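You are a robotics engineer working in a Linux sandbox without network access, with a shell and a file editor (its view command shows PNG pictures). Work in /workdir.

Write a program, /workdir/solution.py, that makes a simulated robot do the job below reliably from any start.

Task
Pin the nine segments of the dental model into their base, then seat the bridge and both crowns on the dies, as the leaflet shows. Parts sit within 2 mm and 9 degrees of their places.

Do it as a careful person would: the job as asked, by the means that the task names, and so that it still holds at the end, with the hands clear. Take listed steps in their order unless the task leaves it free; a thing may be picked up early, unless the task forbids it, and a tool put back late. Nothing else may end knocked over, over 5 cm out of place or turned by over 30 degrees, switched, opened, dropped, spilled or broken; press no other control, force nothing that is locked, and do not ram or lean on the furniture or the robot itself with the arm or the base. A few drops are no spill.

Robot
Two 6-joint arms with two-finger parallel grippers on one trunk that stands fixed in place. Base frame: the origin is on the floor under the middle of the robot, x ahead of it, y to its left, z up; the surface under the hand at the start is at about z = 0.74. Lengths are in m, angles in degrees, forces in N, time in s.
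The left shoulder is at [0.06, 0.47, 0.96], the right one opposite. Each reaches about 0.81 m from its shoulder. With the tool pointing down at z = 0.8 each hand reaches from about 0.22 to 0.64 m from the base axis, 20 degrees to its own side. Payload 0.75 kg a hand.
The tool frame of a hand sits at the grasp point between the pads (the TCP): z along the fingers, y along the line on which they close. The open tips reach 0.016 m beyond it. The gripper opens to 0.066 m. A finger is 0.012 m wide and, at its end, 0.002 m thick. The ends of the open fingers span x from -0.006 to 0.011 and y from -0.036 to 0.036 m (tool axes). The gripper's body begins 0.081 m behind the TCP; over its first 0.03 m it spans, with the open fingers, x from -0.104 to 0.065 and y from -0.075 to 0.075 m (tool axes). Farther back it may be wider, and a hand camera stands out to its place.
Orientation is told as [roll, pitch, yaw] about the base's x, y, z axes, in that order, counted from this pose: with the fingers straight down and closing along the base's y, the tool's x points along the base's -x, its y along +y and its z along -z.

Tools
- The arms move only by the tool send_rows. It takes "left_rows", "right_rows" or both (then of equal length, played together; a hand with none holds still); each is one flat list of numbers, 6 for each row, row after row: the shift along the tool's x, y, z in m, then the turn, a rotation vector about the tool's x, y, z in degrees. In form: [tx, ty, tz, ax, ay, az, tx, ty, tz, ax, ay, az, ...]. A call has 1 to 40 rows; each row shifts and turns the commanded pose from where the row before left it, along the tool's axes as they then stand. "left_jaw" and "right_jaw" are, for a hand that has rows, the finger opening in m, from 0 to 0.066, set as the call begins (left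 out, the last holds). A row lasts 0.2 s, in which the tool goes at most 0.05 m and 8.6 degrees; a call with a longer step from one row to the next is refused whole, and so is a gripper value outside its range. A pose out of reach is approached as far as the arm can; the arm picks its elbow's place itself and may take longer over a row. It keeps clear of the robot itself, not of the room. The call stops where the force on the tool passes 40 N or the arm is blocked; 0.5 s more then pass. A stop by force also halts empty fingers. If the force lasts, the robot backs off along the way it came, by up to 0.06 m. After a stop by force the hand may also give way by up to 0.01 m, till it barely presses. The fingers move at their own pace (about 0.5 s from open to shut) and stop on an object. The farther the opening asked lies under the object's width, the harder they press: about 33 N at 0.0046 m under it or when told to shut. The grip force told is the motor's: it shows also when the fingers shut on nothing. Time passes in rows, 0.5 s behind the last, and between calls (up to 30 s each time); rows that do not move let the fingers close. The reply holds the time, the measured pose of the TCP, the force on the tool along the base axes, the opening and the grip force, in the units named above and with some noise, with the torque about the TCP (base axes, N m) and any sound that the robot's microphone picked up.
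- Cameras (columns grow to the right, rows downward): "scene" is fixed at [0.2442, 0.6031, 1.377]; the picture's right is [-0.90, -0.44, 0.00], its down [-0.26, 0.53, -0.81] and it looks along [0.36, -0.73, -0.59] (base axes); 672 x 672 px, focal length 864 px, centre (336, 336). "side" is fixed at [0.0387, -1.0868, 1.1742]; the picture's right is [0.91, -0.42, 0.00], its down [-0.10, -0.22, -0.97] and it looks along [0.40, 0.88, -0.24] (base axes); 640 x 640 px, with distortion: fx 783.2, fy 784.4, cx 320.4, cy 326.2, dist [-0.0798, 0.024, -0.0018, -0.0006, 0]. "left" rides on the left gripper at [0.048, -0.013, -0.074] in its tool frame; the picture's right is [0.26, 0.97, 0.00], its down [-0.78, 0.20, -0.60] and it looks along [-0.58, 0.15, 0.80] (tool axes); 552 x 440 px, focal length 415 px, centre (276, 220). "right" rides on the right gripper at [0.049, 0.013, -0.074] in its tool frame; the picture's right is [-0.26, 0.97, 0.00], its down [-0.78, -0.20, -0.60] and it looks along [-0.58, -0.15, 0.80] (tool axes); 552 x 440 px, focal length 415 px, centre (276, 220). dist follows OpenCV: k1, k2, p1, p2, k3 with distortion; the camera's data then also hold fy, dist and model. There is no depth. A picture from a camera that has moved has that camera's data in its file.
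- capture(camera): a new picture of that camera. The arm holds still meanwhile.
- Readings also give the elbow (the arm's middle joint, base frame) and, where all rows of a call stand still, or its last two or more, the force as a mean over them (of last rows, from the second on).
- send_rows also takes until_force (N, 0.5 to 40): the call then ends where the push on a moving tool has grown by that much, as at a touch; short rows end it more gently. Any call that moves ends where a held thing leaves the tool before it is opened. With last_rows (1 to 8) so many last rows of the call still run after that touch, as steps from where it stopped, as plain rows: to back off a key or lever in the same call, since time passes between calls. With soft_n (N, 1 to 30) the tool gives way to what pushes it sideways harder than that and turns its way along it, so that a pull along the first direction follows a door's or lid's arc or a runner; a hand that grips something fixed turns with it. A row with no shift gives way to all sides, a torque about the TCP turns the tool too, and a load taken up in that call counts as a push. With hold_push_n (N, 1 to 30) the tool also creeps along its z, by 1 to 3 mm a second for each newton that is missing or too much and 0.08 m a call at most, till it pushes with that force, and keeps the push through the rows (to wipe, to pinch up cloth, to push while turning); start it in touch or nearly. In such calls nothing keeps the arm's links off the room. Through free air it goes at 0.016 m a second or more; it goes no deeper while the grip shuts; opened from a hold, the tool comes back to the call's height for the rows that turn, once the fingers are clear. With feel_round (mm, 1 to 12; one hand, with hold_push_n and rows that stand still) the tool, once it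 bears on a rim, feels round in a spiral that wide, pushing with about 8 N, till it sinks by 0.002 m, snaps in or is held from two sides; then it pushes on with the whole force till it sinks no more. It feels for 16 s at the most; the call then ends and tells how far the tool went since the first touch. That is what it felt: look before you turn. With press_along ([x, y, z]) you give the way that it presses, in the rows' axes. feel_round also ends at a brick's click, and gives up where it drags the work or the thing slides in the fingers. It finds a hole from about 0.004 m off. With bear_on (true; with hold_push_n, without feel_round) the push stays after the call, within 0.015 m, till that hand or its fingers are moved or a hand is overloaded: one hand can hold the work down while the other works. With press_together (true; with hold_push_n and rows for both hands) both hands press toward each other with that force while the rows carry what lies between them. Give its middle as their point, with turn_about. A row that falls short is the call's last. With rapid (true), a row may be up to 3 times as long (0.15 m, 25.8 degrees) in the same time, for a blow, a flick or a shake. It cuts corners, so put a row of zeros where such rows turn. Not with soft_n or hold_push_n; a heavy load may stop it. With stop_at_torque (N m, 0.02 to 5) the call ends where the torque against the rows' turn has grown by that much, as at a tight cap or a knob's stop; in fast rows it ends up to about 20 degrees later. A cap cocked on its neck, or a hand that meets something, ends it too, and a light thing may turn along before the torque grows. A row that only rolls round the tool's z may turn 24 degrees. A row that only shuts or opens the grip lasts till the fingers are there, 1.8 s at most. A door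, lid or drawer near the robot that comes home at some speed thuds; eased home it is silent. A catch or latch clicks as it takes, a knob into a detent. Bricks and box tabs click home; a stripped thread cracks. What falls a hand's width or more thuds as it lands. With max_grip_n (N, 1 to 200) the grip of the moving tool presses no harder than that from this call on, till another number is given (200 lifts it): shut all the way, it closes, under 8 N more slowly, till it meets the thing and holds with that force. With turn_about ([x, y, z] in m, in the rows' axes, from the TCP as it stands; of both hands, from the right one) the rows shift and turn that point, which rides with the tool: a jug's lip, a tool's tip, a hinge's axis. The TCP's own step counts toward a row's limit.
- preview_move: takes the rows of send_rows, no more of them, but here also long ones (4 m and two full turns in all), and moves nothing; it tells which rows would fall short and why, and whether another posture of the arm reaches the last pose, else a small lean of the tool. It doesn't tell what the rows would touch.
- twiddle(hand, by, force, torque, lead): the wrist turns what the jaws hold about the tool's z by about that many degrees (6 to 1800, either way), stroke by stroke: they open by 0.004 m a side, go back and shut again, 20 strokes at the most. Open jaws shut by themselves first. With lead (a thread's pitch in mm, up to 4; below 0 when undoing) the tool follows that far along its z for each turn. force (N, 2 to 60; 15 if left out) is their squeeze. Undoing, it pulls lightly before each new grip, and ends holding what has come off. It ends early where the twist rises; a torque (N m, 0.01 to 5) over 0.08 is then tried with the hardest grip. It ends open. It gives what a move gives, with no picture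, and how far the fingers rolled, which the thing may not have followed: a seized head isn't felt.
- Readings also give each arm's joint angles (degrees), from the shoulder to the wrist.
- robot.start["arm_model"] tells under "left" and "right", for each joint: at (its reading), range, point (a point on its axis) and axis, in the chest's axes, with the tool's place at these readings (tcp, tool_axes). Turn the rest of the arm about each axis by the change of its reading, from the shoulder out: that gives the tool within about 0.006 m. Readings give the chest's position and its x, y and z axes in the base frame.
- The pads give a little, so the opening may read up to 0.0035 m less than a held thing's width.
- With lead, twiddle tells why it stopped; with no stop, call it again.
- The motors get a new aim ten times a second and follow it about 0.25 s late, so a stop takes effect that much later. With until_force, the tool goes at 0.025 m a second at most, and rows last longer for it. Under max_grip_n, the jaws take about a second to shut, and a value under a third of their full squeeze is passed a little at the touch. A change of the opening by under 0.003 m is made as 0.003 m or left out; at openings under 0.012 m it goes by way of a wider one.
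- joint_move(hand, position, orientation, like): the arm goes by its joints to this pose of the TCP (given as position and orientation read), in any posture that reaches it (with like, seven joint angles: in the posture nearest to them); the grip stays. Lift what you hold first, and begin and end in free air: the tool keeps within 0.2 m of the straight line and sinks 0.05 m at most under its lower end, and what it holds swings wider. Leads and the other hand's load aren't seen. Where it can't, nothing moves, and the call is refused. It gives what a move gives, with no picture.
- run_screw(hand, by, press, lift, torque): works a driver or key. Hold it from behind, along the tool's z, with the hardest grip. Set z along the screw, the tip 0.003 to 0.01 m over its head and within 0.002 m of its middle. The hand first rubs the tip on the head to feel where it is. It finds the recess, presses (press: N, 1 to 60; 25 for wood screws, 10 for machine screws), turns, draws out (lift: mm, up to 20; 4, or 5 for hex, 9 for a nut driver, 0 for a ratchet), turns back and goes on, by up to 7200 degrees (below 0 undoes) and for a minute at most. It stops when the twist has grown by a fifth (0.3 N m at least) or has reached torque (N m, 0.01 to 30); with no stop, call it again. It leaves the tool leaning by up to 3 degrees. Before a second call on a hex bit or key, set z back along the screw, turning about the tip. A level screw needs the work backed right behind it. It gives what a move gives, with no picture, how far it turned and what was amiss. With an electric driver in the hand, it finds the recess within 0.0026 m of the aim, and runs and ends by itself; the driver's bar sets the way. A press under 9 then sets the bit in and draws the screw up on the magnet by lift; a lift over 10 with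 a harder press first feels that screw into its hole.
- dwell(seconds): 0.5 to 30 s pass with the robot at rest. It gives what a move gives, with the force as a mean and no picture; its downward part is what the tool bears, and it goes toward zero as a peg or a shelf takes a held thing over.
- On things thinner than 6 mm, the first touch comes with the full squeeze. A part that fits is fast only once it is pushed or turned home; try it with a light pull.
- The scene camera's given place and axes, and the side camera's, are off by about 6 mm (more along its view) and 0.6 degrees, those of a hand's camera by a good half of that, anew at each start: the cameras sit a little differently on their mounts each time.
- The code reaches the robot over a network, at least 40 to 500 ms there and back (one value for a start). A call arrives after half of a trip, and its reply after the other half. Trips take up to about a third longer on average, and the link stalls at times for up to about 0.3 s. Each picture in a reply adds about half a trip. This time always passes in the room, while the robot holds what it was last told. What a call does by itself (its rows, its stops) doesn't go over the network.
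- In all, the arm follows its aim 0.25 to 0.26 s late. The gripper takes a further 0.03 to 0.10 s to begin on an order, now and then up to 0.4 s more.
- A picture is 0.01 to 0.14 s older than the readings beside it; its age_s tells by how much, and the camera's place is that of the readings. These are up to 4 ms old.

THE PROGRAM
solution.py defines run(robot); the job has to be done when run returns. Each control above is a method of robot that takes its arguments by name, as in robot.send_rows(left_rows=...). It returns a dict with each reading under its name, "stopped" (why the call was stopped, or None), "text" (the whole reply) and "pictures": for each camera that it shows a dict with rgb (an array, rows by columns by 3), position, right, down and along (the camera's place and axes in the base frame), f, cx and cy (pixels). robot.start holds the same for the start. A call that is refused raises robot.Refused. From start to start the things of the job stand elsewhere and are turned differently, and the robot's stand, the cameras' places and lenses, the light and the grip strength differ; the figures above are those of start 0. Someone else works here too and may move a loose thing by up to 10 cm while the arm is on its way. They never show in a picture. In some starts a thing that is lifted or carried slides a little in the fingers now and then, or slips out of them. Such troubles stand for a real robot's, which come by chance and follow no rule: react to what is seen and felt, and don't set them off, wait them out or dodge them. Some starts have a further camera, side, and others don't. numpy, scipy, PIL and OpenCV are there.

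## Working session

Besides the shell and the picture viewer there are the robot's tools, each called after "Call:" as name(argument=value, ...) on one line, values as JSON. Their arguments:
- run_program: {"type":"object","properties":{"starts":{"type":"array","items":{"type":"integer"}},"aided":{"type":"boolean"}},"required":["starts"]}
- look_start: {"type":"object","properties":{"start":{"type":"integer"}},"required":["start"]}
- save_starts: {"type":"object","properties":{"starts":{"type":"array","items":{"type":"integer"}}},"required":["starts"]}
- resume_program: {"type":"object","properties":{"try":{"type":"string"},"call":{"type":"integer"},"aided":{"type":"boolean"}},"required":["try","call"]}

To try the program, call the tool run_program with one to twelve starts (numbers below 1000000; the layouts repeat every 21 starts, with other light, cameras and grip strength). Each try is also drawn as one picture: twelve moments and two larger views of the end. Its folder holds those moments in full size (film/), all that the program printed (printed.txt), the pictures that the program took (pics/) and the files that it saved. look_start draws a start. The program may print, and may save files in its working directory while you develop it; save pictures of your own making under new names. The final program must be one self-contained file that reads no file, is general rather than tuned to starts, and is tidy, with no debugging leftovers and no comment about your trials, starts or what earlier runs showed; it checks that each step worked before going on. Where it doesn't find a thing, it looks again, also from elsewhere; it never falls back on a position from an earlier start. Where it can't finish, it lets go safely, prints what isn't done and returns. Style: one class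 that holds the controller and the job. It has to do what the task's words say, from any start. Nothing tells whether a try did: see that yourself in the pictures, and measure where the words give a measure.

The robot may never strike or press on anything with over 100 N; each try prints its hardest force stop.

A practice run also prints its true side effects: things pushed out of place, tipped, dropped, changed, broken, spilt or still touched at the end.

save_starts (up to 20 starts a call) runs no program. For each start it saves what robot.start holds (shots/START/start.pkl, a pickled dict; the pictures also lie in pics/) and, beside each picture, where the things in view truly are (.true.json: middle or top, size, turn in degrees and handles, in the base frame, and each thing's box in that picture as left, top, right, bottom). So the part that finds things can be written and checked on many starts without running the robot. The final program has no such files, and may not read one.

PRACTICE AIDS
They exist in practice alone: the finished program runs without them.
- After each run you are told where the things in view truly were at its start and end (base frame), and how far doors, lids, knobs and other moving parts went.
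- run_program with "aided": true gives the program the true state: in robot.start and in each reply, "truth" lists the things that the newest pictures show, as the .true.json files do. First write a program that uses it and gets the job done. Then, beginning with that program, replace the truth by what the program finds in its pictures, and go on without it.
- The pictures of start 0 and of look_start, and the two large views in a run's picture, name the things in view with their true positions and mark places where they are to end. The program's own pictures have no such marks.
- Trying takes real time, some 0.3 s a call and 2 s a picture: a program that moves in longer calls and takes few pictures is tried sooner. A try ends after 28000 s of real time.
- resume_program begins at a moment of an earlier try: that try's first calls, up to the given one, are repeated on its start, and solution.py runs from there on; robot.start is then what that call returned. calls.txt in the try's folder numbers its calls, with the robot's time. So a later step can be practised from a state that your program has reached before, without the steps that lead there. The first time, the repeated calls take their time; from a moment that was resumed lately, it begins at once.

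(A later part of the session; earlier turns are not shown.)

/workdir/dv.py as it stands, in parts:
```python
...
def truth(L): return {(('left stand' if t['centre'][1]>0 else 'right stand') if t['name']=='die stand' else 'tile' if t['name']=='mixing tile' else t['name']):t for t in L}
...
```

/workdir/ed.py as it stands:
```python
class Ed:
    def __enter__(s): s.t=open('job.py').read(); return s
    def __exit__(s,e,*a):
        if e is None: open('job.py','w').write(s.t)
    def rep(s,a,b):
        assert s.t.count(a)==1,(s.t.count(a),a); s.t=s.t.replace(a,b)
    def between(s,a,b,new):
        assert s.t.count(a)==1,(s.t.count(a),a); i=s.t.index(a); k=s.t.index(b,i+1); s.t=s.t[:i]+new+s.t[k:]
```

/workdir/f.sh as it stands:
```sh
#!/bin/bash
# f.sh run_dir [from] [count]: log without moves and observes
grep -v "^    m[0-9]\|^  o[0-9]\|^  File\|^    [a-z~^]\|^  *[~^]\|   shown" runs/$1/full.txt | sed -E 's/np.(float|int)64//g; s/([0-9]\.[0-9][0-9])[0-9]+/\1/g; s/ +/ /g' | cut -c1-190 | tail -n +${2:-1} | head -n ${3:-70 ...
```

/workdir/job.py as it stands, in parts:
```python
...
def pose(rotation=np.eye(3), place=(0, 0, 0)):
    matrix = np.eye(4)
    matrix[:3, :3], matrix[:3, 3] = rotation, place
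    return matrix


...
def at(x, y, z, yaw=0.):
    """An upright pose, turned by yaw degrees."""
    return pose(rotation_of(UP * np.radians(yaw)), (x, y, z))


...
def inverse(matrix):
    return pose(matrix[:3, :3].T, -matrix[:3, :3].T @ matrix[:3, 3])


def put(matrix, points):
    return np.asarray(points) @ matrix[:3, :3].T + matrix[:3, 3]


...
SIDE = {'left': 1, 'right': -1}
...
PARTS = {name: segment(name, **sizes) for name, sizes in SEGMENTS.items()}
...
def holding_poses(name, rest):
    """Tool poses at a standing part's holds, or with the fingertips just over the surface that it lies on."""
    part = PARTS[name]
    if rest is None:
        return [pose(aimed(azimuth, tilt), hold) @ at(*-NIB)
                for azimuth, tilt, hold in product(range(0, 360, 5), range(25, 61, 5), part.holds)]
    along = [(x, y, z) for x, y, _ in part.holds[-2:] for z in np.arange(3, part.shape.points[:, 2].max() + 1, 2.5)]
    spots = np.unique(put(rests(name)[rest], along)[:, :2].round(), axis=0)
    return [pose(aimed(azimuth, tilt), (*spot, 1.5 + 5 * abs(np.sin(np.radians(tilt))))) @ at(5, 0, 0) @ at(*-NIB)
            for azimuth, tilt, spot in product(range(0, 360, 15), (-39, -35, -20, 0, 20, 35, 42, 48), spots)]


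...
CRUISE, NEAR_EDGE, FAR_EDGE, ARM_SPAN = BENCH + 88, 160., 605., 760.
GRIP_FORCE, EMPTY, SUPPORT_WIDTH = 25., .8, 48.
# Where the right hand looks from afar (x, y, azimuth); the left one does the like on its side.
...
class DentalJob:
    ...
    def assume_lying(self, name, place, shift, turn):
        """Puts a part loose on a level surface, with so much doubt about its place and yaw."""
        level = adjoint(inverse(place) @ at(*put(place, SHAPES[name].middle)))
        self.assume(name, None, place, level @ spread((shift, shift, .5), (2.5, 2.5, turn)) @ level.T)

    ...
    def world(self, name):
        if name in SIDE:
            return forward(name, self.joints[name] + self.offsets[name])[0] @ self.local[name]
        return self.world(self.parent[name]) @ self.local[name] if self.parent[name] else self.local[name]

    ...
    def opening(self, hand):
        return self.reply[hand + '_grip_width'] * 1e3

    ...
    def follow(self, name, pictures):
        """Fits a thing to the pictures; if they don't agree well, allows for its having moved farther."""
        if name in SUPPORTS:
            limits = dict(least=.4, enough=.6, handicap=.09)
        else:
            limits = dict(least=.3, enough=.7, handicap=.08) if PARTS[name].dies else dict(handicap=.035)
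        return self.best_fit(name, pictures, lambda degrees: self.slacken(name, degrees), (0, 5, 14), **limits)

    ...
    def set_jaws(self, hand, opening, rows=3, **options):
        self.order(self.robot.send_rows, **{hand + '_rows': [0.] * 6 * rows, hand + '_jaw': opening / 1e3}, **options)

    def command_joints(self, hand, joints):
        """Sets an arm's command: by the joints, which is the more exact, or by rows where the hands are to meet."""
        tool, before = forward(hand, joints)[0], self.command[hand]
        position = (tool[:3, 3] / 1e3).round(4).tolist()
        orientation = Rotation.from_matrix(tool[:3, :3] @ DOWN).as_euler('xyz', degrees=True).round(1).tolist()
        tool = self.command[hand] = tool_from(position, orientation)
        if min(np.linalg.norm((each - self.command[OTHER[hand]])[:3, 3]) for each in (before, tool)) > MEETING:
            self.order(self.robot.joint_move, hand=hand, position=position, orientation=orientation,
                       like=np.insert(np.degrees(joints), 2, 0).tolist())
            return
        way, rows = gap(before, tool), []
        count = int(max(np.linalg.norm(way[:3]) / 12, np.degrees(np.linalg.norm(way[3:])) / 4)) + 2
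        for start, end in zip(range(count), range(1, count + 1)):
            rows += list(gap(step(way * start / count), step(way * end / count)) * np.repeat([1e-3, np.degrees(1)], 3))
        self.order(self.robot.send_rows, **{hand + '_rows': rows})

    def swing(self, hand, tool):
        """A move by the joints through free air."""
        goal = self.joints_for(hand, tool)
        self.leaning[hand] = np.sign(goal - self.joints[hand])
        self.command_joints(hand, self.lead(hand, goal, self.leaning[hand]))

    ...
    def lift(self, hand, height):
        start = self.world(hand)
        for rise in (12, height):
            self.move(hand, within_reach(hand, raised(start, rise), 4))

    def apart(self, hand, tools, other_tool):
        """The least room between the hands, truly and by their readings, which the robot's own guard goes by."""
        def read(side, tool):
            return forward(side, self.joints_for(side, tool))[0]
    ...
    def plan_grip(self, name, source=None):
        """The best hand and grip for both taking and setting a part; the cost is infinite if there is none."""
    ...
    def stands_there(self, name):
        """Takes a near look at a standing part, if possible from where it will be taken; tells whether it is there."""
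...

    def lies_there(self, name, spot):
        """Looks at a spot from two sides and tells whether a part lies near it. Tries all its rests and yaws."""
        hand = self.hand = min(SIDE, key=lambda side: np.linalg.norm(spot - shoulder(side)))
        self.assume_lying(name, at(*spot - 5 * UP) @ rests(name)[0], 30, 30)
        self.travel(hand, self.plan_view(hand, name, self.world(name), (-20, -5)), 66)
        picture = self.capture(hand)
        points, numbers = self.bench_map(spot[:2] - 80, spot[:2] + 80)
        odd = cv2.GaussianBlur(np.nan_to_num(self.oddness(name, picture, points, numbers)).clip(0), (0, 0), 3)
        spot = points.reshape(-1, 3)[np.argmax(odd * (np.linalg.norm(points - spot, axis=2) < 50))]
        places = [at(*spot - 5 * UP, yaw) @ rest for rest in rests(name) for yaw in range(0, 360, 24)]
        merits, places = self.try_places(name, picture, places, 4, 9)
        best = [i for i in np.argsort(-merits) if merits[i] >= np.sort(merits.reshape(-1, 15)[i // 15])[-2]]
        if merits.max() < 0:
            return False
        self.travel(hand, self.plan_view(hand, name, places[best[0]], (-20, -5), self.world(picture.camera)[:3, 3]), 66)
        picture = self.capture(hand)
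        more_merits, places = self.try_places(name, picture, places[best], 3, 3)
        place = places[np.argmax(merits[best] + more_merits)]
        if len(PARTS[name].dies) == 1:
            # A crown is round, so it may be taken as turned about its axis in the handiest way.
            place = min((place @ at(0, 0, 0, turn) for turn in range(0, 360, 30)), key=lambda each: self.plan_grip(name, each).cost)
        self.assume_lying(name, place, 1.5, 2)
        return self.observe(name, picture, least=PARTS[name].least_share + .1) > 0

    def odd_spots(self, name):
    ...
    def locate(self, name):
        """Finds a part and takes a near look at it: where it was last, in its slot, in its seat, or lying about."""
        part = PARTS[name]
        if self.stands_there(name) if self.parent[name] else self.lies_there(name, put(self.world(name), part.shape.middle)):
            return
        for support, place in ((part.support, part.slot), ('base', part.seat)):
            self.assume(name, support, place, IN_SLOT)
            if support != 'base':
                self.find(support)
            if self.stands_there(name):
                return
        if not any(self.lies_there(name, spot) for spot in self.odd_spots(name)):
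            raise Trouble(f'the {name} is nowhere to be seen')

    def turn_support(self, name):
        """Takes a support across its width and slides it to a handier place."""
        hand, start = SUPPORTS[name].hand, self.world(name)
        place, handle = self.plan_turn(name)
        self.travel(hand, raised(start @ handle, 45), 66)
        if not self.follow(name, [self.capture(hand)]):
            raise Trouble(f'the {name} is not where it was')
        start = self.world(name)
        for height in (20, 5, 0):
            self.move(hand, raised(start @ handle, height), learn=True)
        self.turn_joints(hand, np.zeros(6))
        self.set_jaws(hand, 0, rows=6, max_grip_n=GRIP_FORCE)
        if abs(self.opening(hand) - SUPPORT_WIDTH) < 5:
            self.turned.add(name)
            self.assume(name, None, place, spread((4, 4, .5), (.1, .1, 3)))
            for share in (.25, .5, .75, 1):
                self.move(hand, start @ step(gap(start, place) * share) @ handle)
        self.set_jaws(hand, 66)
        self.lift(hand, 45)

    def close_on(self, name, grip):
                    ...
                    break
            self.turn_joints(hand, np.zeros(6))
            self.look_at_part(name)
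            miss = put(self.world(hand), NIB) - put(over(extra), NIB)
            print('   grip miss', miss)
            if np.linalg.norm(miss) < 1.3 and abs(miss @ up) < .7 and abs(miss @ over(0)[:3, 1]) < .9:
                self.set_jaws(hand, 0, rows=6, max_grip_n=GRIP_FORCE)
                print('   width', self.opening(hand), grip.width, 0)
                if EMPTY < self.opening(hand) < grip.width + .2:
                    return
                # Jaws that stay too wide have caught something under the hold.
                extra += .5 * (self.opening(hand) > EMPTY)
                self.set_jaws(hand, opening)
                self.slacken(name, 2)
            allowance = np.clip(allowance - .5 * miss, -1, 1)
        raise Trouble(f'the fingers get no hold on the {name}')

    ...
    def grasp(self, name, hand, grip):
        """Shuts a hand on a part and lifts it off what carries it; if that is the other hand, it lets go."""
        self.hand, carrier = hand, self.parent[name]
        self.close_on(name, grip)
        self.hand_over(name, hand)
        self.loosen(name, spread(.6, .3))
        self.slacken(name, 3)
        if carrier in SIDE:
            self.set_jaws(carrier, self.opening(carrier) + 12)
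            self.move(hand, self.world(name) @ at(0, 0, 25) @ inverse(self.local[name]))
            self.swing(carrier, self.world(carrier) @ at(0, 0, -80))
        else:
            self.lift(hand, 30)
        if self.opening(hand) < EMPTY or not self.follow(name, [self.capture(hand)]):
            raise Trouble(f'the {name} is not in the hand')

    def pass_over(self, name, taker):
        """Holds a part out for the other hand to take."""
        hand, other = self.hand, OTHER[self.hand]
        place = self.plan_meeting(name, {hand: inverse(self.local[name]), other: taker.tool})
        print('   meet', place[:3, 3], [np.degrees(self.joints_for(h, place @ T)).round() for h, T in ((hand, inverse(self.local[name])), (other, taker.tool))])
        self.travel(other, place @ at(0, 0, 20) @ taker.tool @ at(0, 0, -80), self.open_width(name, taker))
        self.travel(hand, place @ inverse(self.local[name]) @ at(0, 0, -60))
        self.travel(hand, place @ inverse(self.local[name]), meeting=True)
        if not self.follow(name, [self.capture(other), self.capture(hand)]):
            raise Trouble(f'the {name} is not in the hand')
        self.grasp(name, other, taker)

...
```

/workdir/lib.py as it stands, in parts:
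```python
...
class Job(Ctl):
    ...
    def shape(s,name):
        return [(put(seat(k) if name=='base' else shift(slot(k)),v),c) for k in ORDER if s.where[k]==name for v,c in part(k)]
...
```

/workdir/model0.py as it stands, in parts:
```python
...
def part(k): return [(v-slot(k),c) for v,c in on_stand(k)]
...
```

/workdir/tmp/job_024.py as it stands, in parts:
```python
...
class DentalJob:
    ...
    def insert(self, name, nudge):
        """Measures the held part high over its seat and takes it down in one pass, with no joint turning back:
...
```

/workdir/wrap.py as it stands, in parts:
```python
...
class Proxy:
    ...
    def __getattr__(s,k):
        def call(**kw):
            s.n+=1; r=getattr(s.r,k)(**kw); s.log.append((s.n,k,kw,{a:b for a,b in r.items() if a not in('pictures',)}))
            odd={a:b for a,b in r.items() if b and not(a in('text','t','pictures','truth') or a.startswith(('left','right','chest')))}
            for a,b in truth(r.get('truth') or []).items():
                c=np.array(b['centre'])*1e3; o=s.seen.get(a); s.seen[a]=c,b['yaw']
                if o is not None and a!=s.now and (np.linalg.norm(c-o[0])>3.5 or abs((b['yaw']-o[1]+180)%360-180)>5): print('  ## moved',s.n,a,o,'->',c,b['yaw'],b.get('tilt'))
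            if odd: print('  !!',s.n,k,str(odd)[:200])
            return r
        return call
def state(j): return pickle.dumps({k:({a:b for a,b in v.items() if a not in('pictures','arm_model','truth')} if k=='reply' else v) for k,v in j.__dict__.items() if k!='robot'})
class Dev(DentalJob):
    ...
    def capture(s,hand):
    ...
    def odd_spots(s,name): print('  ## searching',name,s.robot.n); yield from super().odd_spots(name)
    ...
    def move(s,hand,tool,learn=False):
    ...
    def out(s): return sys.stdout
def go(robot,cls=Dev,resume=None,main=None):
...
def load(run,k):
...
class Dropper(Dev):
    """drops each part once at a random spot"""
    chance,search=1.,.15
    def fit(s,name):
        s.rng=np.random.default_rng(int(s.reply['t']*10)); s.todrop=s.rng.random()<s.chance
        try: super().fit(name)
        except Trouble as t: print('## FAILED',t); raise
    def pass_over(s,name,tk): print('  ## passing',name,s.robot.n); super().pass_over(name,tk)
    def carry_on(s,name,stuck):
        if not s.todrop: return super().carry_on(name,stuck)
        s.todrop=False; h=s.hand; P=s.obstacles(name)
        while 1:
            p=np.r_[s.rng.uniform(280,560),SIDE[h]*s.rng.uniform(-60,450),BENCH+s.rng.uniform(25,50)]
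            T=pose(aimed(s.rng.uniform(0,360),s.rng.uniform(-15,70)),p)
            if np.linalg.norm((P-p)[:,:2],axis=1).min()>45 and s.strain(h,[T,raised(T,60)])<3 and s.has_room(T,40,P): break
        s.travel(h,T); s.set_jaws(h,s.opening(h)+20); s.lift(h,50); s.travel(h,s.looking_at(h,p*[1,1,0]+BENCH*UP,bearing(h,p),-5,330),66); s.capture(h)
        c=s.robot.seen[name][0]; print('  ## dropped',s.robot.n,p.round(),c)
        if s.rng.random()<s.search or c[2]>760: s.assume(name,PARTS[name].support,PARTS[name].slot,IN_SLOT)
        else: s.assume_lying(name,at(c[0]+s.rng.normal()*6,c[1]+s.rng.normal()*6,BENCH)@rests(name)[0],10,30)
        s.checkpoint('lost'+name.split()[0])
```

Call:
run_program(starts=[28,29], aided=true)

```text
start 28: the program ran to its end; ended at 4 s after 4 calls; force stops 0; side effects: none; picture: runs/049_start28/film.png
truly, at the start (base frame, m): front teeth segment middle [0.42, 0.182, 0.768], turned -96.0 degrees; canine segment middle [0.412, 0.136, 0.768], turned -96.0 degrees; premolar segment middle [0.5, -0.164, 0.768], turned -110.0 degrees; blue die middle [0.462, -0.267, 0.767], turned -110.0 degrees; green die middle [0.409, 0.101, 0.767], turned -96.0 degrees; purple die middle [0.487, -0.198, 0.767], turned -110.0 degrees; bare ridge segment middle [0.45, -0.299, 0.763], turned -110.0 degrees; red die middle [0.422, 0.231, 0.767], turned -96.0 degrees; back molar segment middle [0.475, -0.232, 0.767], turned -110.0 degrees; gold crown middle [0.584, -0.209, 0.75], turned -85.0 degrees; white crown middle [0.592, -0.299, 0.75], turned -85.0 degrees; silver bridge middle [0.589, -0.254, 0.75], turned 5.0 degrees; die stand middle [0.475, -0.231, 0.751], turned -110.0 degrees; die stand middle [0.416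, 0.166, 0.751], turned -96.0 degrees; mixing tile middle [0.588, -0.254, 0.743], turned -85.0 degrees
truly, at the end (base frame, m): front teeth segment middle [0.42, 0.182, 0.768], turned -96.0 degrees; canine segment middle [0.412, 0.136, 0.768], turned -96.0 degrees; premolar segment middle [0.5, -0.164, 0.768], turned -110.0 degrees; blue die middle [0.462, -0.267, 0.767], turned -110.0 degrees; green die middle [0.409, 0.101, 0.767], turned -96.0 degrees; purple die middle [0.487, -0.198, 0.767], turned -110.0 degrees; bare ridge segment middle [0.45, -0.299, 0.763], turned -110.0 degrees; red die middle [0.422, 0.231, 0.767], turned -96.0 degrees; back molar segment middle [0.475, -0.232, 0.767], turned -110.0 degrees; gold crown middle [0.584, -0.209, 0.75], turned -85.0 degrees; white crown middle [0.592, -0.299, 0.75], turned -85.0 degrees; silver bridge middle [0.589, -0.254, 0.75], turned 5.0 degrees; die stand middle [0.416, 0.166, 0.751], turned -96.0 degrees; die stand middle [0.475, -0.231, 0.751], turned -110.0 degrees; mixing tile middle [0.588, -0.254, 0.743], turned -85.0 degrees; leaflet middle [0.747, 0.112, 0.873], turned -108.0 degrees
TypeError: 'float' object is not callable cpu 1

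start 29: the program ran to its end; ended at 4 s after 4 calls; force stops 0; side effects: none; picture: runs/049_start29/film.png
truly, at the start (base frame, m): front teeth segment middle [0.532, 0.205, 0.768], turned -107.0 degrees; canine segment middle [0.515, 0.161, 0.768], turned -107.0 degrees; premolar segment middle [0.433, -0.047, 0.768], turned -85.0 degrees; blue die middle [0.442, -0.156, 0.767], turned -85.0 degrees; green die middle [0.505, 0.128, 0.767], turned -107.0 degrees; purple die middle [0.436, -0.082, 0.767], turned -85.0 degrees; bare ridge segment middle [0.445, -0.189, 0.763], turned -85.0 degrees; red die middle [0.544, 0.252, 0.767], turned -107.0 degrees; back molar segment middle [0.439, -0.118, 0.767], turned -85.0 degrees; gold crown middle [0.512, -0.218, 0.75], turned -87.0 degrees; white crown middle [0.517, -0.308, 0.75], turned -87.0 degrees; silver bridge middle [0.515, -0.263, 0.75], turned 3.0 degrees; die stand middle [0.524, 0.19, 0.751], turned -107.0 degrees; die stand middle [0.439, -0.118, 0.751], turned -85.0 degrees; mixing tile middle [0.515, -0.263, 0.743], turned -87.0 degrees
truly, at the end (base frame, m): front teeth segment middle [0.532, 0.205, 0.768], turned -107.0 degrees; canine segment middle [0.515, 0.161, 0.768], turned -107.0 degrees; premolar segment middle [0.433, -0.047, 0.768], turned -85.0 degrees; blue die middle [0.442, -0.156, 0.767], turned -85.0 degrees; green die middle [0.505, 0.128, 0.767], turned -107.0 degrees; purple die middle [0.436, -0.082, 0.767], turned -85.0 degrees; bare ridge segment middle [0.445, -0.189, 0.763], turned -85.0 degrees; red die middle [0.544, 0.252, 0.767], turned -107.0 degrees; back molar segment middle [0.439, -0.118, 0.767], turned -85.0 degrees; gold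 crown middle [0.512, -0.218, 0.75], turned -87.0 degrees; white crown middle [0.517, -0.308, 0.75], turned -87.0 degrees; silver bridge middle [0.515, -0.263, 0.75], turned 3.0 degrees; die stand middle [0.524, 0.19, 0.751], turned -107.0 degrees; die stand middle [0.439, -0.118, 0.751], turned -85.0 degrees; mixing tile middle [0.515, -0.263, 0.743], turned -87.0 degrees
TypeError: 'float' object is not callable cpu 1
```

```bash
cd /workdir; python sr.py 049
```

```text
049_start28
 <TypeError: 'float' object is not callable>
049_start29
 <TypeError: 'float' object is not callable>
```

```bash
cd /workdir; sed -i 's/chance,search=1.,.15/chance,hunt=1.,.15/; s/s.rng.random()<s.search/s.rng.random()<s.hunt/' wrap.py
```

```text
(no output)
```

Call:
run_program(starts=[28,29], aided=true)

```text
start 28: the program ran to its end; ended at 1767 s after 1069 calls; force stops 0; side effects: dm canine broken; picture: runs/050_start28/film.png
truly, at the start (base frame, m): front teeth segment middle [0.42, 0.182, 0.768], turned -96.0 degrees; canine segment middle [0.412, 0.136, 0.768], turned -96.0 degrees; premolar segment middle [0.5, -0.164, 0.768], turned -110.0 degrees; blue die middle [0.462, -0.267, 0.767], turned -110.0 degrees; green die middle [0.409, 0.101, 0.767], turned -96.0 degrees; purple die middle [0.487, -0.198, 0.767], turned -110.0 degrees; bare ridge segment middle [0.45, -0.299, 0.763], turned -110.0 degrees; red die middle [0.422, 0.231, 0.767], turned -96.0 degrees; back molar segment middle [0.475, -0.232, 0.767], turned -110.0 degrees; gold crown middle [0.584, -0.209, 0.75], turned -85.0 degrees; white crown middle [0.592, -0.299, 0.75], turned -85.0 degrees; silver bridge middle [0.589, -0.254, 0.75], turned 5.0 degrees; die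 stand middle [0.475, -0.231, 0.751], turned -110.0 degrees; die stand middle [0.416, 0.166, 0.751], turned -96.0 degrees; mixing tile middle [0.588, -0.254, 0.743], turned -85.0 degrees
truly, at the end (base frame, m): front teeth segment middle [0.518, -0.033, 0.79], turned -75.0 degrees; canine segment middle [7.148, -6.057, -59.997], turned 113.0 degrees; premolar segment middle [0.5, -0.164, 0.768], turned -110.0 degrees; blue die middle [0.462, -0.267, 0.767], turned -110.0 degrees; green die middle [0.409, 0.102, 0.767], turned -96.0 degrees; purple die middle [0.487, -0.198, 0.767], turned -110.0 degrees; bare ridge segment middle [0.45, -0.299, 0.763], turned -110.0 degrees; red die middle [0.422, 0.231, 0.767], turned -96.0 degrees; back molar segment middle [0.475, -0.232, 0.767], turned -110.0 degrees; gold crown middle [0.584, -0.209, 0.75], turned -85.0 degrees; white crown middle [0.592, -0.299, 0.75], turned -85.0 degrees; silver bridge middle [0.589, -0.254, 0.75], turned 5.0 degrees; die stand middle [0.416, 0.167, 0.751], turned -96.0 degrees; die stand middle [0.475, -0.231, 0.751], turned -110.0 degrees; mixing tile middle [0.588, -0.254, 0.743], turned -85.0 degrees; leaflet middle [0.747, 0.112, 0.873], turned -108.0 degrees
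segment, bare ridge segment, blue die, red die, green die, back molar segment, silver bridge, gold crown, white crown. cpu 667

start 29: the program ran to its end; ended at 2533 s after 1426 calls; force stops 0; side effects: dm canine broken; picture: runs/050_start29/film.png
truly, at the start (base frame, m): front teeth segment middle [0.532, 0.205, 0.768], turned -107.0 degrees; canine segment middle [0.515, 0.161, 0.768], turned -107.0 degrees; premolar segment middle [0.433, -0.047, 0.768], turned -85.0 degrees; blue die middle [0.442, -0.156, 0.767], turned -85.0 degrees; green die middle [0.505, 0.128, 0.767], turned -107.0 degrees; purple die middle [0.436, -0.082, 0.767], turned -85.0 degrees; bare ridge segment middle [0.445, -0.189, 0.763], turned -85.0 degrees; red die middle [0.544, 0.252, 0.767], turned -107.0 degrees; back molar segment middle [0.439, -0.118, 0.767], turned -85.0 degrees; gold crown middle [0.512, -0.218, 0.75], turned -87.0 degrees; white crown middle [0.517, -0.308, 0.75], turned -87.0 degrees; silver bridge middle [0.515, -0.263, 0.75], turned 3.0 degrees; die stand middle [0.524, 0.19, 0.751], turned -107.0 degrees; die stand middle [0.439, -0.118, 0.751], turned -85.0 degrees; mixing tile middle [0.515, -0.263, 0.743], turned -87.0 degrees
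truly, at the end (base frame, m): front teeth segment middle [0.518, -0.033, 0.79], turned -76.0 degrees; canine segment middle [7.147, -6.055, -59.995], turned 145.0 degrees; premolar segment middle [0.433, -0.047, 0.768], turned -85.0 degrees; blue die middle [0.442, -0.156, 0.767], turned -85.0 degrees; green die middle [0.504, 0.129, 0.767], turned -108.0 degrees; purple die middle [0.436, -0.082, 0.767], turned -85.0 degrees; bare ridge segment middle [0.445, -0.189, 0.763], turned -85.0 degrees; red die middle [0.543, 0.252, 0.767], turned -108.0 degrees; back molar segment middle [0.439, -0.118, 0.767], turned -85.0 degrees; gold crown middle [0.512, -0.218, 0.75], turned -87.0 degrees; white crown middle [0.517, -0.308, 0.75], turned -87.0 degrees; silver bridge middle [0.515, -0.263, 0.75], turned 3.0 degrees; die stand middle [0.439, -0.118, 0.751], turned -85.0 degrees; die stand middle [0.524, 0.19, 0.751], turned -108.0 degrees; mixing tile middle [0.515, -0.263, 0.743], turned -87.0 degrees
segment, bare ridge segment, blue die, red die, green die, back molar segment, silver bridge, gold crown, white crown. cpu 1032
```

```bash
cd /workdir; python sr.py 050
```

```text
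050_start28
 front@48  DROP(300,74,750) @91  DROP(542,347,744) @265 |l12 r0 t3 <the canine segment is not where it was.> SEAR@304 odd0.37 |l11 r0 t48 g w12.8/13.4 PASS@410 g <!!448> w5.9/7.1 <the canine segment is not in the hand.> <the canine segment is not to be seen at its seat.> <the canine segment is not to be seen at its seat.> LAYI@481 SEAR@514 odd0.36 odd0.30 odd0.26 odd0.21 <the canine segment is nowhere to be seen.> SEAR@632 odd0.36 odd0.30 odd0.25 odd0.23 <the canine segment is nowhere to be seen.> SEAR@748 odd0.34 odd0.29 odd0.27 odd0.20 <the canine segment is nowhere to be seen.> SEAR@859 odd0.36 odd0.30 odd0.26 odd0.22 <the canine segment is nowhere to be seen.> SEAR@971 odd0.35 odd0.30 odd0.26 odd0.21 <the canine segment is nowhere to be seen.> <## FAILED the canine segment could not be fitted> <Giving up: the canine segment could not be fitted.>
050_start29
 front@49  DROP(422,235,750) @92  DROP(353,174,744) @259 |l12 r0 t-37 g w12.5/13.4 PASS@290 g <!!330> w5.2/7.0 LAYI@334 SEAR@380 odd0.41 odd0.20 odd0.15 odd0.14 <the canine segment is nowhere to be seen.> SEAR@494 odd0.41 odd0.19 odd0.13 odd0.11 <the canine segment is nowhere to be seen.> SEAR@632 odd0.41 odd0.18 odd0.15 odd0.14 <the canine segment is nowhere to be seen.> SEAR@745 odd0.41 odd0.19 odd0.15 odd0.13 <the canine segment is nowhere to be seen.> SEAR@865 odd0.41 odd0.19 odd0.15 odd0.11 <the canine segment is nowhere to be seen.> SEAR@972 odd0.42 odd0.18 odd0.14 odd0.13 <the canine segment is nowhere to be seen.> SEAR@1088 odd0.41 odd0.19 odd0.14 odd0.11 <the canine segment is nowhere to be seen.> SEAR@1201 odd0.41 odd0.20 odd0.16 odd0.11 <the canine segment is nowhere to be seen.> SEAR@1318 odd0.41 odd0.19 odd0.14 odd0.12 <the canine segment is nowhere to be seen.> <## FAILED the canine segment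 could not be fitted> <Giving up: the canine segment could not be fitted.>
```

```bash
cd /workdir; python - <<'E'
from wrap import *
for run,a in (('050_start28',448),('050_start29',330)):
  for n,k,kw,r in pickle.load(open(f'runs/{run}/calls.pkl','rb')):
    t=truth(r.get('truth') or []).get('canine segment')
    if a-3<n<a+4 and 'left_position' in r: print(n,k,{x:y for x,y in kw.items() if 'jaw' in x or 'grip' in x},*[(r[h+'_grip_width'],r[h+'_grasp_force'],r[h+'_wrist_force'],r[h+'_position']) for h in SIDE],t and t['centre'],[ (x,r[x]) for x in r if x not in('text','t','truth','stopped') and not x.startswith(('left','right','chest'))])
E
grep -n "!!" runs/050_start2*/full.txt | cut -c1-250; ./f.sh 050_start28 1 200 | grep -n -A14 "passing canine"; ./f.sh 050_start28 1 32
```

```text
446 send_rows {} (0.0128, 25.2, [-0.4, 1.5, 0.8], [0.4216, 0.0095, 0.9399]) (0.0224, 0.0, [1.6, 2.0, -0.2], [0.412, -0.0377, 0.9529]) [0.413, -0.013, 0.924] []
448 send_rows {'right_jaw': 0.0, 'max_grip_n': 25.0} (0.0075, 24.3, [-2.0, 0.3, 0.2], [0.4218, 0.0095, 0.9398]) (0.0059, 25.0, [3.3, 4.0, -0.3], [0.4117, -0.0377, 0.9523]) [7.148, -6.057, -59.997] [('heard', 'crash')]
449 send_rows {'left_jaw': 0.0195} (0.0196, 0.0, [-0.7, 0.3, 0.8], [0.4216, 0.0095, 0.9399]) (0.0059, 24.9, [3.3, 3.4, -0.7], [0.4116, -0.0378, 0.9523]) [7.148, -6.057, -59.997] []
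450 send_rows {} (0.0196, 0.0, [-1.0, -0.1, 1.4], [0.4216, 0.0095, 0.9398]) (0.0059, 24.9, [4.5, 5.4, -1.1], [0.4077, -0.0594, 0.9642]) [7.148, -6.057, -59.997] []
451 joint_move {} (0.0196, 0.1, [3.4, -1.8, -2.5], [0.4223, 0.0892, 0.9577]) (0.0059, 25.2, [3.5, 4.7, -0.6], [0.4073, -0.0601, 0.9644]) [7.148, -6.057, -59.997] []
328 send_rows {} (0.0125, 26.0, [-0.8, 0.8, 2.3], [0.4121, -0.02, 0.9668]) (0.022, 0.1, [1.7, 2.2, -0.1], [0.4039, -0.0549, 0.9892]) [0.41, -0.04, 0.966] []
330 send_rows {'right_jaw': 0.0, 'max_grip_n': 25.0} (0.007, 26.1, [-0.2, 1.8, -0.4], [0.4118, -0.0201, 0.9668]) (0.0052, 26.1, [0.8, 1.6, 0.1], [0.4039, -0.055, 0.9894]) [7.147, -6.055, -59.995] [('heard', 'crash')]
331 send_rows {'left_jaw': 0.019} (0.0191, 0.1, [-0.5, 1.2, 2.0], [0.4126, -0.0195, 0.967]) (0.0052, 26.2, [1.2, 1.1, 0.3], [0.4038, -0.0551, 0.9894]) [7.147, -6.055, -59.995] []
332 send_rows {} (0.0191, 0.1, [-0.9, 2.4, 0.6], [0.4126, -0.0196, 0.967]) (0.0052, 26.5, [2.1, 5.9, -1.0], [0.3972, -0.0716, 1.0064]) [7.147, -6.055, -59.995] []
333 joint_move {} (0.0191, 0.1, [2.0, -2.0, -4.1], [0.3769, 0.0482, 0.9477]) (0.0052, 25.5, [2.4, 5.1, -0.7], [0.3971, -0.072, 1.0063]) [7.147, -6.055, -59.995] []
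runs/050_start28/full.txt:220:  !! 448 send_rows {'heard': 'crash'}
runs/050_start29/full.txt:198:  !! 330 send_rows {'heard': 'crash'}
56: ## passing canine segment 410
57- meet [406.26 -8.36 922.63] [array([ 37., 34., 98., 111., 54., -145.]), array([ 47., 23., 83., 15., 45., 136.])]
58- grip miss [0.25 0.64 0.89]
59- !! 448 send_rows {'heard': 'crash'}
60- width 5.89 7.09 0
61-Trying again: the canine segment is not in the hand.
62- carry 1.04 inf
63-Trying again: the canine segment is not to be seen at its seat.
64- carry 1.04 inf
65-Trying again: the canine segment is not to be seen at its seat.
66- carry 1.04 inf
67- ## laying canine segment 481
68- lay 12.10 0 [ 360. -240. 743.7] -37.74
69- tried c498 75 20s [((4), (-11.8)), ((4), (-14.7)), ((4), (-14.7)), ((4), (-15.1))] [ 356. -234. 754.] true (array([ 7148., -6057., -59997.]), 113.0)
70- ## searching canine segment 514
== front call 48 t 54.3
 cost 3.43
 plan left 3.43 None 6.49 [(-72.0), (40.0)] [(-50.0), (40.0)]
 grip miss [ 0.41 -0.48 0.54]
 width 5.10 6.49 0
 ## dropped 91 [312. 55. 767.] [300. 74. 750.]
== lostfront call 91 t 106.0
 tried c94 120 27s [((4), (71.5)), ((4), (71.1)), ((4), (62.9)), ((4), (54.5))] [297. 73. 750.] true (array([300., 74., 750.]), -73.0)
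 tried c98 16 3s [((4), (78.7)), ((4), (78.4)), ((4), (77.9)), ((4), (77.9))] [296. 72. 751.] true (array([300., 74., 750.]), -73.0)
 cost 11.50
 plan left 11.50 4 41.11 [(15.0), (20.0)] [(14.0), (110.0)]
 grip miss [-0.06 0.1 -0.13]
 width 40.7 41.11 0
 carry inf 6.88
 ## passing front teeth segment 117
 meet [367.5 -87.1 973.22] [array([ 47., 35., 90., 122., 50., -145.]), array([ 59., 4., 106., -33., 41., 104.])]
 grip miss [-0.62 -0.75 -0.41]
 grip miss [0.27 0.64 0.31]
 width 4.0 5.63 0
 carry 1.80 inf
 at seat [ 1.27 -1.38 31.57] [-0.6 -0.53 -0.59]
 aim 4.0 [-0.65 -1.99] [2.09 2.09] height 1.9
 aim 3.79 [ 0.4 -1.35] [1.41 1.38] height 5.8
 at seat [ 1.11 0.9 12.77] [-0.45 -0.58 0.06]
 aim 0.0 [ 0.66 -0.82] [1.06 1.04] height 0.8
 aim 0.0 [ 0.5 -0.37] [0.62 0.67] height 1.4
 aim 0.0 [-0.19 -0.03] [0.19 0.19] height 0.2
 enter [-0.66 -0.26 -1.71 -0.71 -0.27 -1.72]
 at seat [ 0.56 -0.33 9.57] [-0.49 -0.1 -0.15]
 room 0.0
 at seat [0.21 0.1 3.86] [-0.84 -0.34 -0.01]
 free 3.86
```

```bash
cd /workdir; cat > solution.py <<'E'
import sys; sys.path.insert(0,'/workdir')
from wrap import *
def run(robot):
    def jaw(h,w,F,rows=6):
        r=robot.send_rows(**{h+'_rows':[0.]*6*rows,h+'_jaw':w},max_grip_n=F); print(h,w,F,'->',*[(r[s+'_grip_width'],r[s+'_grasp_force']) for s in SIDE],r.get('heard'),r['stopped'],truth(r['truth']).get('canine segment',{}).get('centre'))
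    jaw('left',0.,7); jaw('right',0.,7,10); jaw('right',0.,7); jaw('left',.025,7); jaw('right',0.,20); jaw('right',0.,200)
E
```

```text
(no output)
```

Call:
resume_program(try="050_start29", call=329, aided=true)

```text
start 29: the program ran to its end; ended at 470 s after 6 calls; force stops 0; side effects: dm canine is still touched; picture: runs/051_start29/film.png
truly, at the start (base frame, m): front teeth segment middle [0.532, 0.205, 0.768], turned -107.0 degrees; canine segment middle [0.515, 0.161, 0.768], turned -107.0 degrees; premolar segment middle [0.433, -0.047, 0.768], turned -85.0 degrees; blue die middle [0.442, -0.156, 0.767], turned -85.0 degrees; green die middle [0.505, 0.128, 0.767], turned -107.0 degrees; purple die middle [0.436, -0.082, 0.767], turned -85.0 degrees; bare ridge segment middle [0.445, -0.189, 0.763], turned -85.0 degrees; red die middle [0.544, 0.252, 0.767], turned -107.0 degrees; back molar segment middle [0.439, -0.118, 0.767], turned -85.0 degrees; gold crown middle [0.512, -0.218, 0.75], turned -87.0 degrees; white crown middle [0.517, -0.308, 0.75], turned -87.0 degrees; silver bridge middle [0.515, -0.263, 0.75], turned 3.0 degrees; die stand middle [0.524, 0.19, 0.751], turned -107.0 degrees; die stand middle [0.439, -0.118, 0.751], turned -85.0 degrees; mixing tile middle [0.515, -0.263, 0.743], turned -87.0 degrees
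truly, at the end (base frame, m): front teeth segment middle [0.518, -0.033, 0.79], turned -76.0 degrees; canine segment middle [0.411, -0.04, 0.966], turned 145.0 degrees; premolar segment middle [0.433, -0.047, 0.768], turned -85.0 degrees; blue die middle [0.442, -0.156, 0.767], turned -85.0 degrees; green die middle [0.504, 0.129, 0.767], turned -108.0 degrees; purple die middle [0.436, -0.082, 0.767], turned -85.0 degrees; bare ridge segment middle [0.445, -0.189, 0.763], turned -85.0 degrees; red die middle [0.543, 0.252, 0.767], turned -108.0 degrees; back molar segment middle [0.439, -0.118, 0.767], turned -85.0 degrees; gold crown middle [0.512, -0.218, 0.75], turned -87.0 degrees; white crown middle [0.517, -0.308, 0.75], turned -87.0 degrees; silver bridge middle [0.515, -0.263, 0.75], turned 3.0 degrees; die stand middle [0.439, -0.118, 0.751], turned -85.0 degrees; die stand middle [0.524, 0.19, 0.751], turned -108.0 degrees; mixing tile middle [0.515, -0.263, 0.743], turned -87.0 degrees; leaflet middle [0.768, 0.004, 0.873], turned -95.0 degrees
left 0.0 7 -> (0.013, 9.0) (0.022, 0.0) None None [0.411, -0.039, 0.966]
right 0.0 7 -> (0.013, 9.2) (0.0058, 6.5) None None [0.41, -0.04, 0.966]
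right 0.0 7 -> (0.013, 8.8) (0.0058, 6.1) None None [0.41, -0.04, 0.966]
left 0.025 7 -> (0.0252, 0.0) (0.0058, 5.9) None None [0.41, -0.04, 0.966]
right 0.0 20 -> (0.0252, 0.1) (0.0052, 26.3) None None [0.411, -0.04, 0.966]
right 0.0 200 -> (0.0252, 0.2) (0.0052, 26.3) None None [0.411, -0.04, 0.966]
```

```bash
cd /workdir; sed -i "s/^    jaw('left',0.,7);.*/    for h,F in (('left',7),('right',7),('left',14),('left',20),('left',25),('right',11),('right',15),('right',25)): jaw(h,0.,F)/" solution.py
```

```text
(no output)
```

Call:
resume_program(try="050_start29", call=329, aided=true)

```text
start 29: the program ran to its end; ended at 473 s after 8 calls; force stops 0; side effects: dm canine broken; bit~0/0 is still touched; bit~0/2 is still touched; bit~0/3 is still touched; picture: runs/052_start29/film.png
truly, at the start (base frame, m): front teeth segment middle [0.532, 0.205, 0.768], turned -107.0 degrees; canine segment middle [0.515, 0.161, 0.768], turned -107.0 degrees; premolar segment middle [0.433, -0.047, 0.768], turned -85.0 degrees; blue die middle [0.442, -0.156, 0.767], turned -85.0 degrees; green die middle [0.505, 0.128, 0.767], turned -107.0 degrees; purple die middle [0.436, -0.082, 0.767], turned -85.0 degrees; bare ridge segment middle [0.445, -0.189, 0.763], turned -85.0 degrees; red die middle [0.544, 0.252, 0.767], turned -107.0 degrees; back molar segment middle [0.439, -0.118, 0.767], turned -85.0 degrees; gold crown middle [0.512, -0.218, 0.75], turned -87.0 degrees; white crown middle [0.517, -0.308, 0.75], turned -87.0 degrees; silver bridge middle [0.515, -0.263, 0.75], turned 3.0 degrees; die stand middle [0.524, 0.19, 0.751], turned -107.0 degrees; die stand middle [0.439, -0.118, 0.751], turned -85.0 degrees; mixing tile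 middle [0.515, -0.263, 0.743], turned -87.0 degrees
truly, at the end (base frame, m): front teeth segment middle [0.518, -0.033, 0.79], turned -76.0 degrees; canine segment middle [7.147, -6.055, -59.996], turned 145.0 degrees; premolar segment middle [0.433, -0.047, 0.768], turned -85.0 degrees; blue die middle [0.442, -0.156, 0.767], turned -85.0 degrees; green die middle [0.504, 0.129, 0.767], turned -108.0 degrees; purple die middle [0.436, -0.082, 0.767], turned -85.0 degrees; bare ridge segment middle [0.445, -0.189, 0.763], turned -85.0 degrees; red die middle [0.543, 0.252, 0.767], turned -108.0 degrees; back molar segment middle [0.439, -0.118, 0.767], turned -85.0 degrees; gold crown middle [0.512, -0.218, 0.75], turned -87.0 degrees; white crown middle [0.517, -0.308, 0.75], turned -87.0 degrees; silver bridge middle [0.515, -0.263, 0.75], turned 3.0 degrees; die stand middle [0.439, -0.118, 0.751], turned -85.0 degrees; die stand middle [0.524, 0.19, 0.751], turned -108.0 degrees; mixing tile middle [0.515, -0.263, 0.743], turned -87.0 degrees; leaflet middle [0.768, 0.004, 0.873], turned -95.0 degrees
left 0.0 7 -> (0.013, 8.9) (0.022, 0.0) None None [0.411, -0.039, 0.966]
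right 0.0 7 -> (0.013, 10.0) (0.0058, 6.3) None None [0.41, -0.04, 0.966]
left 0.0 14 -> (0.0128, 12.9) (0.0058, 5.6) None None [0.41, -0.04, 0.966]
left 0.0 20 -> (0.0125, 25.6) (0.0058, 6.2) None None [0.411, -0.04, 0.966]
left 0.0 25 -> (0.0125, 25.8) (0.0058, 6.3) None None [0.411, -0.04, 0.966]
right 0.0 11 -> (0.0125, 26.1) (0.0055, 10.0) None None [0.411, -0.04, 0.966]
right 0.0 15 -> (0.0125, 26.0) (0.0055, 15.8) None None [0.41, -0.04, 0.966]
right 0.0 25 -> (0.0075, 20.1) (0.0064, 26.0) crash None [7.147, -6.055, -59.996]
```

```bash
cd /workdir; python - <<'E'
from dv import *
for f in sorted(glob.glob('runs/0[34][0249]_*/calls.pkl')):
    C=pickle.load(open(f,'rb')); F=[(r[h+'_grasp_force']) for n,k,kw,r in C for h in SIDE if kw.get(h+'_jaw')==0]; A=[r[h+'_grasp_force'] for n,k,kw,r in C for h in SIDE if 'left_position' in r]
    if F: print(f[5:16],[kw.get('max_grip_n') for n,k,kw,r in C if 'max_grip_n' in kw][:1],'%.0f..%.0f max %.0f;'%(min(F),max(F),max(A)),end=' ')
E
```

```text
030_start10 [25] 27..28 max 28; 030_start13 [25] 23..24 max 25; 030_start15 [25] 32..33 max 34; 030_start3/ [25] 21..31 max 31; 030_start4/ [25] 21..22 max 23; 030_start6/ [25] 18..23 max 24; 030_start8/ [25] 22..28 max 29; 034_start0/ [25.0] 5..33 max 34; 034_start12 [25.0] 22..32 max 32; 034_start19 [25.0] 16..22 max 23; 034_start6/ [25.0] 23..24 max 24; 039_start0/ [25.0] 0..33 max 34; 039_start1/ [25.0] 8..33 max 34; 039_start19 [25.0] 22..22 max 23; 039_start20 [25.0] 24..33 max 34; 040_start11 [25.0] 22..33 max 34; 040_start14 [25.0] 20..33 max 34; 040_start16 [25.0] 20..20 max 21; 040_start17 [25.0] 23..30 max 31; 040_start18 [25.0] 26..27 max 28; 040_start20 [25.0] 20..33 max 34; 040_start40 [25.0] 27..28 max 28; 040_start9/ [25.0] 20..33 max 34; 042_start22 [25.0] 22..30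 max 30; 042_start23 [25.0] 21..29 max 30; 042_start24 [25.0] 22..33 max 34; 042_start26 [25.0] 22..33 max 34; 044_start14 [25.0] 0..31 max 32; 
```

```bash
cd /workdir; ./f.sh 050_start28 40 17; python - <<'E'
from ed import *
with Ed() as e:
    e.rep("GRIP_FORCE, EMPTY, SUPPORT_WIDTH = 25., .8, 48.","GENTLE, FIRM, EMPTY, SUPPORT_WIDTH = 7., 18., .8, 48.")
    e.rep('''    def command_joints(self, hand, joints):''','''    def shut(self, hand, force):
        """Shuts the jaws, or changes their squeeze. The plaster is brittle: it stands only one firm grip."""
        self.set_jaws(hand, 0, rows=8, max_grip_n=force)

    def command_joints(self, hand, joints):''')
    e.rep('''        self.set_jaws(hand, 0, rows=6, max_grip_n=GRIP_FORCE)
        if abs(''','''        self.shut(hand, FIRM)
        if abs(''')
    e.rep("self.set_jaws(hand, 0, rows=6, max_grip_n=GRIP_FORCE)","self.shut(hand, GENTLE)")
    e.rep("< grip.width + .2:","< grip.width + .9:")
    e.rep('''        if carrier in SIDE:
            self.set_jaws(carrier, self.opening(carrier) + 12)
            self.move(hand, self.world(name) @ at(0, 0, 25) @ inverse(self.local[name]))
            self.swing(carrier, self.world(carrier) @ at(0, 0, -80))
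        else:
            self.lift(hand, 30)
''','''        if carrier in SIDE:
            self.set_jaws(carrier, self.opening(carrier) + 12)
            self.move(hand, self.world(name) @ at(0, 0, 25) @ inverse(self.local[name]))
            self.swing(carrier, self.world(carrier) @ at(0, 0, -80))
        else:
            self.lift(hand, 30)
        self.shut(hand, FIRM)
''')
    e.rep('''        if not self.follow(name, [self.capture(other), self.capture(hand)]):''','''        self.shut(hand, GENTLE)
        if not self.follow(name, [self.capture(other), self.capture(hand)]):''')
    e.rep('''        if not any(self.lies_there(name, spot) for spot in self.odd_spots(name)):
''','''        if not any(self.lies_there(name, spot) for spot in self.odd_spots(name)):
            self.mishaps += 3
''')
E
```

```text
== lostcanine call 265 t 349.5
 tried c269 75 15s [((0), (49.3)), ((0), (45.4)), ((1), (16.0)), ((1), (15.0))] [537. 341. 744.] true (array([542., 347., 744.]), 166.0)
 tried c273 10 2s [((0), (37.6)), ((0), (34.9)), ((1), (26.9)), ((1), (26.2))] [537. 341. 743.] true (array([542., 347., 744.]), 166.0)
 cost 12.35
 plan left 12.35 0 7.02 [(-159.0), (3.0)] [(32.0), (89.0)]
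Trying again: the canine segment is not where it was.
 tried c289 75 20s [((4), (-27.3)), ((4), (-27.3)), ((4), (-27.3)), ((4), (-29.0))] [515. 347. 754.] true (array([494., 266., 744.]), 170.0)
 ## searching canine segment 304
 odd [490. 260. 745.] 0.37
 tried c384 75 18s [((0), (34.8)), ((0), (31.6)), ((0), (31.4)), ((1), (12.4))] [490. 261. 744.] true (array([494., 266., 744.]), 170.0)
 tried c389 10 2s [((0), (38.3)), ((0), (37.0)), ((1), (19.8)), ((1), (17.3))] [489. 259. 744.] true (array([494., 266., 744.]), 170.0)
 cost 11.25
 plan left 11.25 0 13.41 [(-101.0), (48.0)] [(32.0), (137.0)]
 grip miss [0.62 0.04 0.64]
 width 12.8 13.41 0
 carry inf 3.99
 ## passing canine segment 410
```

```bash
cd /workdir; python - <<'E'
from ed import *
with Ed() as e:
    e.rep('''    def lies_there(self, name, spot):''','''    def lies_there(self, name, spot, last):''')
    e.between('''        if len(PARTS[name].dies) == 1:''','''        self.assume_lying(name, place, 1.5, 2)''','''        if len(PARTS[name].dies) == 1:
            # A crown looks the same all round. Unless it stands as it last did, it is taken as turned the handiest way.
            turned = [place @ at(0, 0, 0, turn) for turn in range(0, 360, 30)]
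            place = (pose(last[:3, :3], place[:3, 3]) if min(place[2, 2], last[2, 2]) > .9
                     else min(turned, key=lambda each: self.plan_grip(name, each).cost))
''')
    e.rep('''        part = PARTS[name]
        if self.stands_there(name) if self.parent[name] else self.lies_there(name, put(self.world(name), part.shape.middle)):''','''        part, last = PARTS[name], self.world(name)
        if self.stands_there(name) if self.parent[name] else self.lies_there(name, put(last, part.shape.middle), last):''')
    e.rep("self.lies_there(name, spot) for","self.lies_there(name, spot, last) for")
t=open('wrap.py').read()
t=t.replace("""            if odd: print('  !!',s.n,k,str(odd)[:200])
""","""            if odd: print('  !!',s.n,k,str(odd)[:200])
            if r.get('heard')=='crash': raise RuntimeError('Error: crash heard')
""")
open('wrap.py','w').write(t)
E
cat > solution.py <<'E'
import sys; sys.path.insert(0,'/workdir')
from wrap import *
def run(robot): go(robot,Dropper)
E
```

```text
(no output)
```

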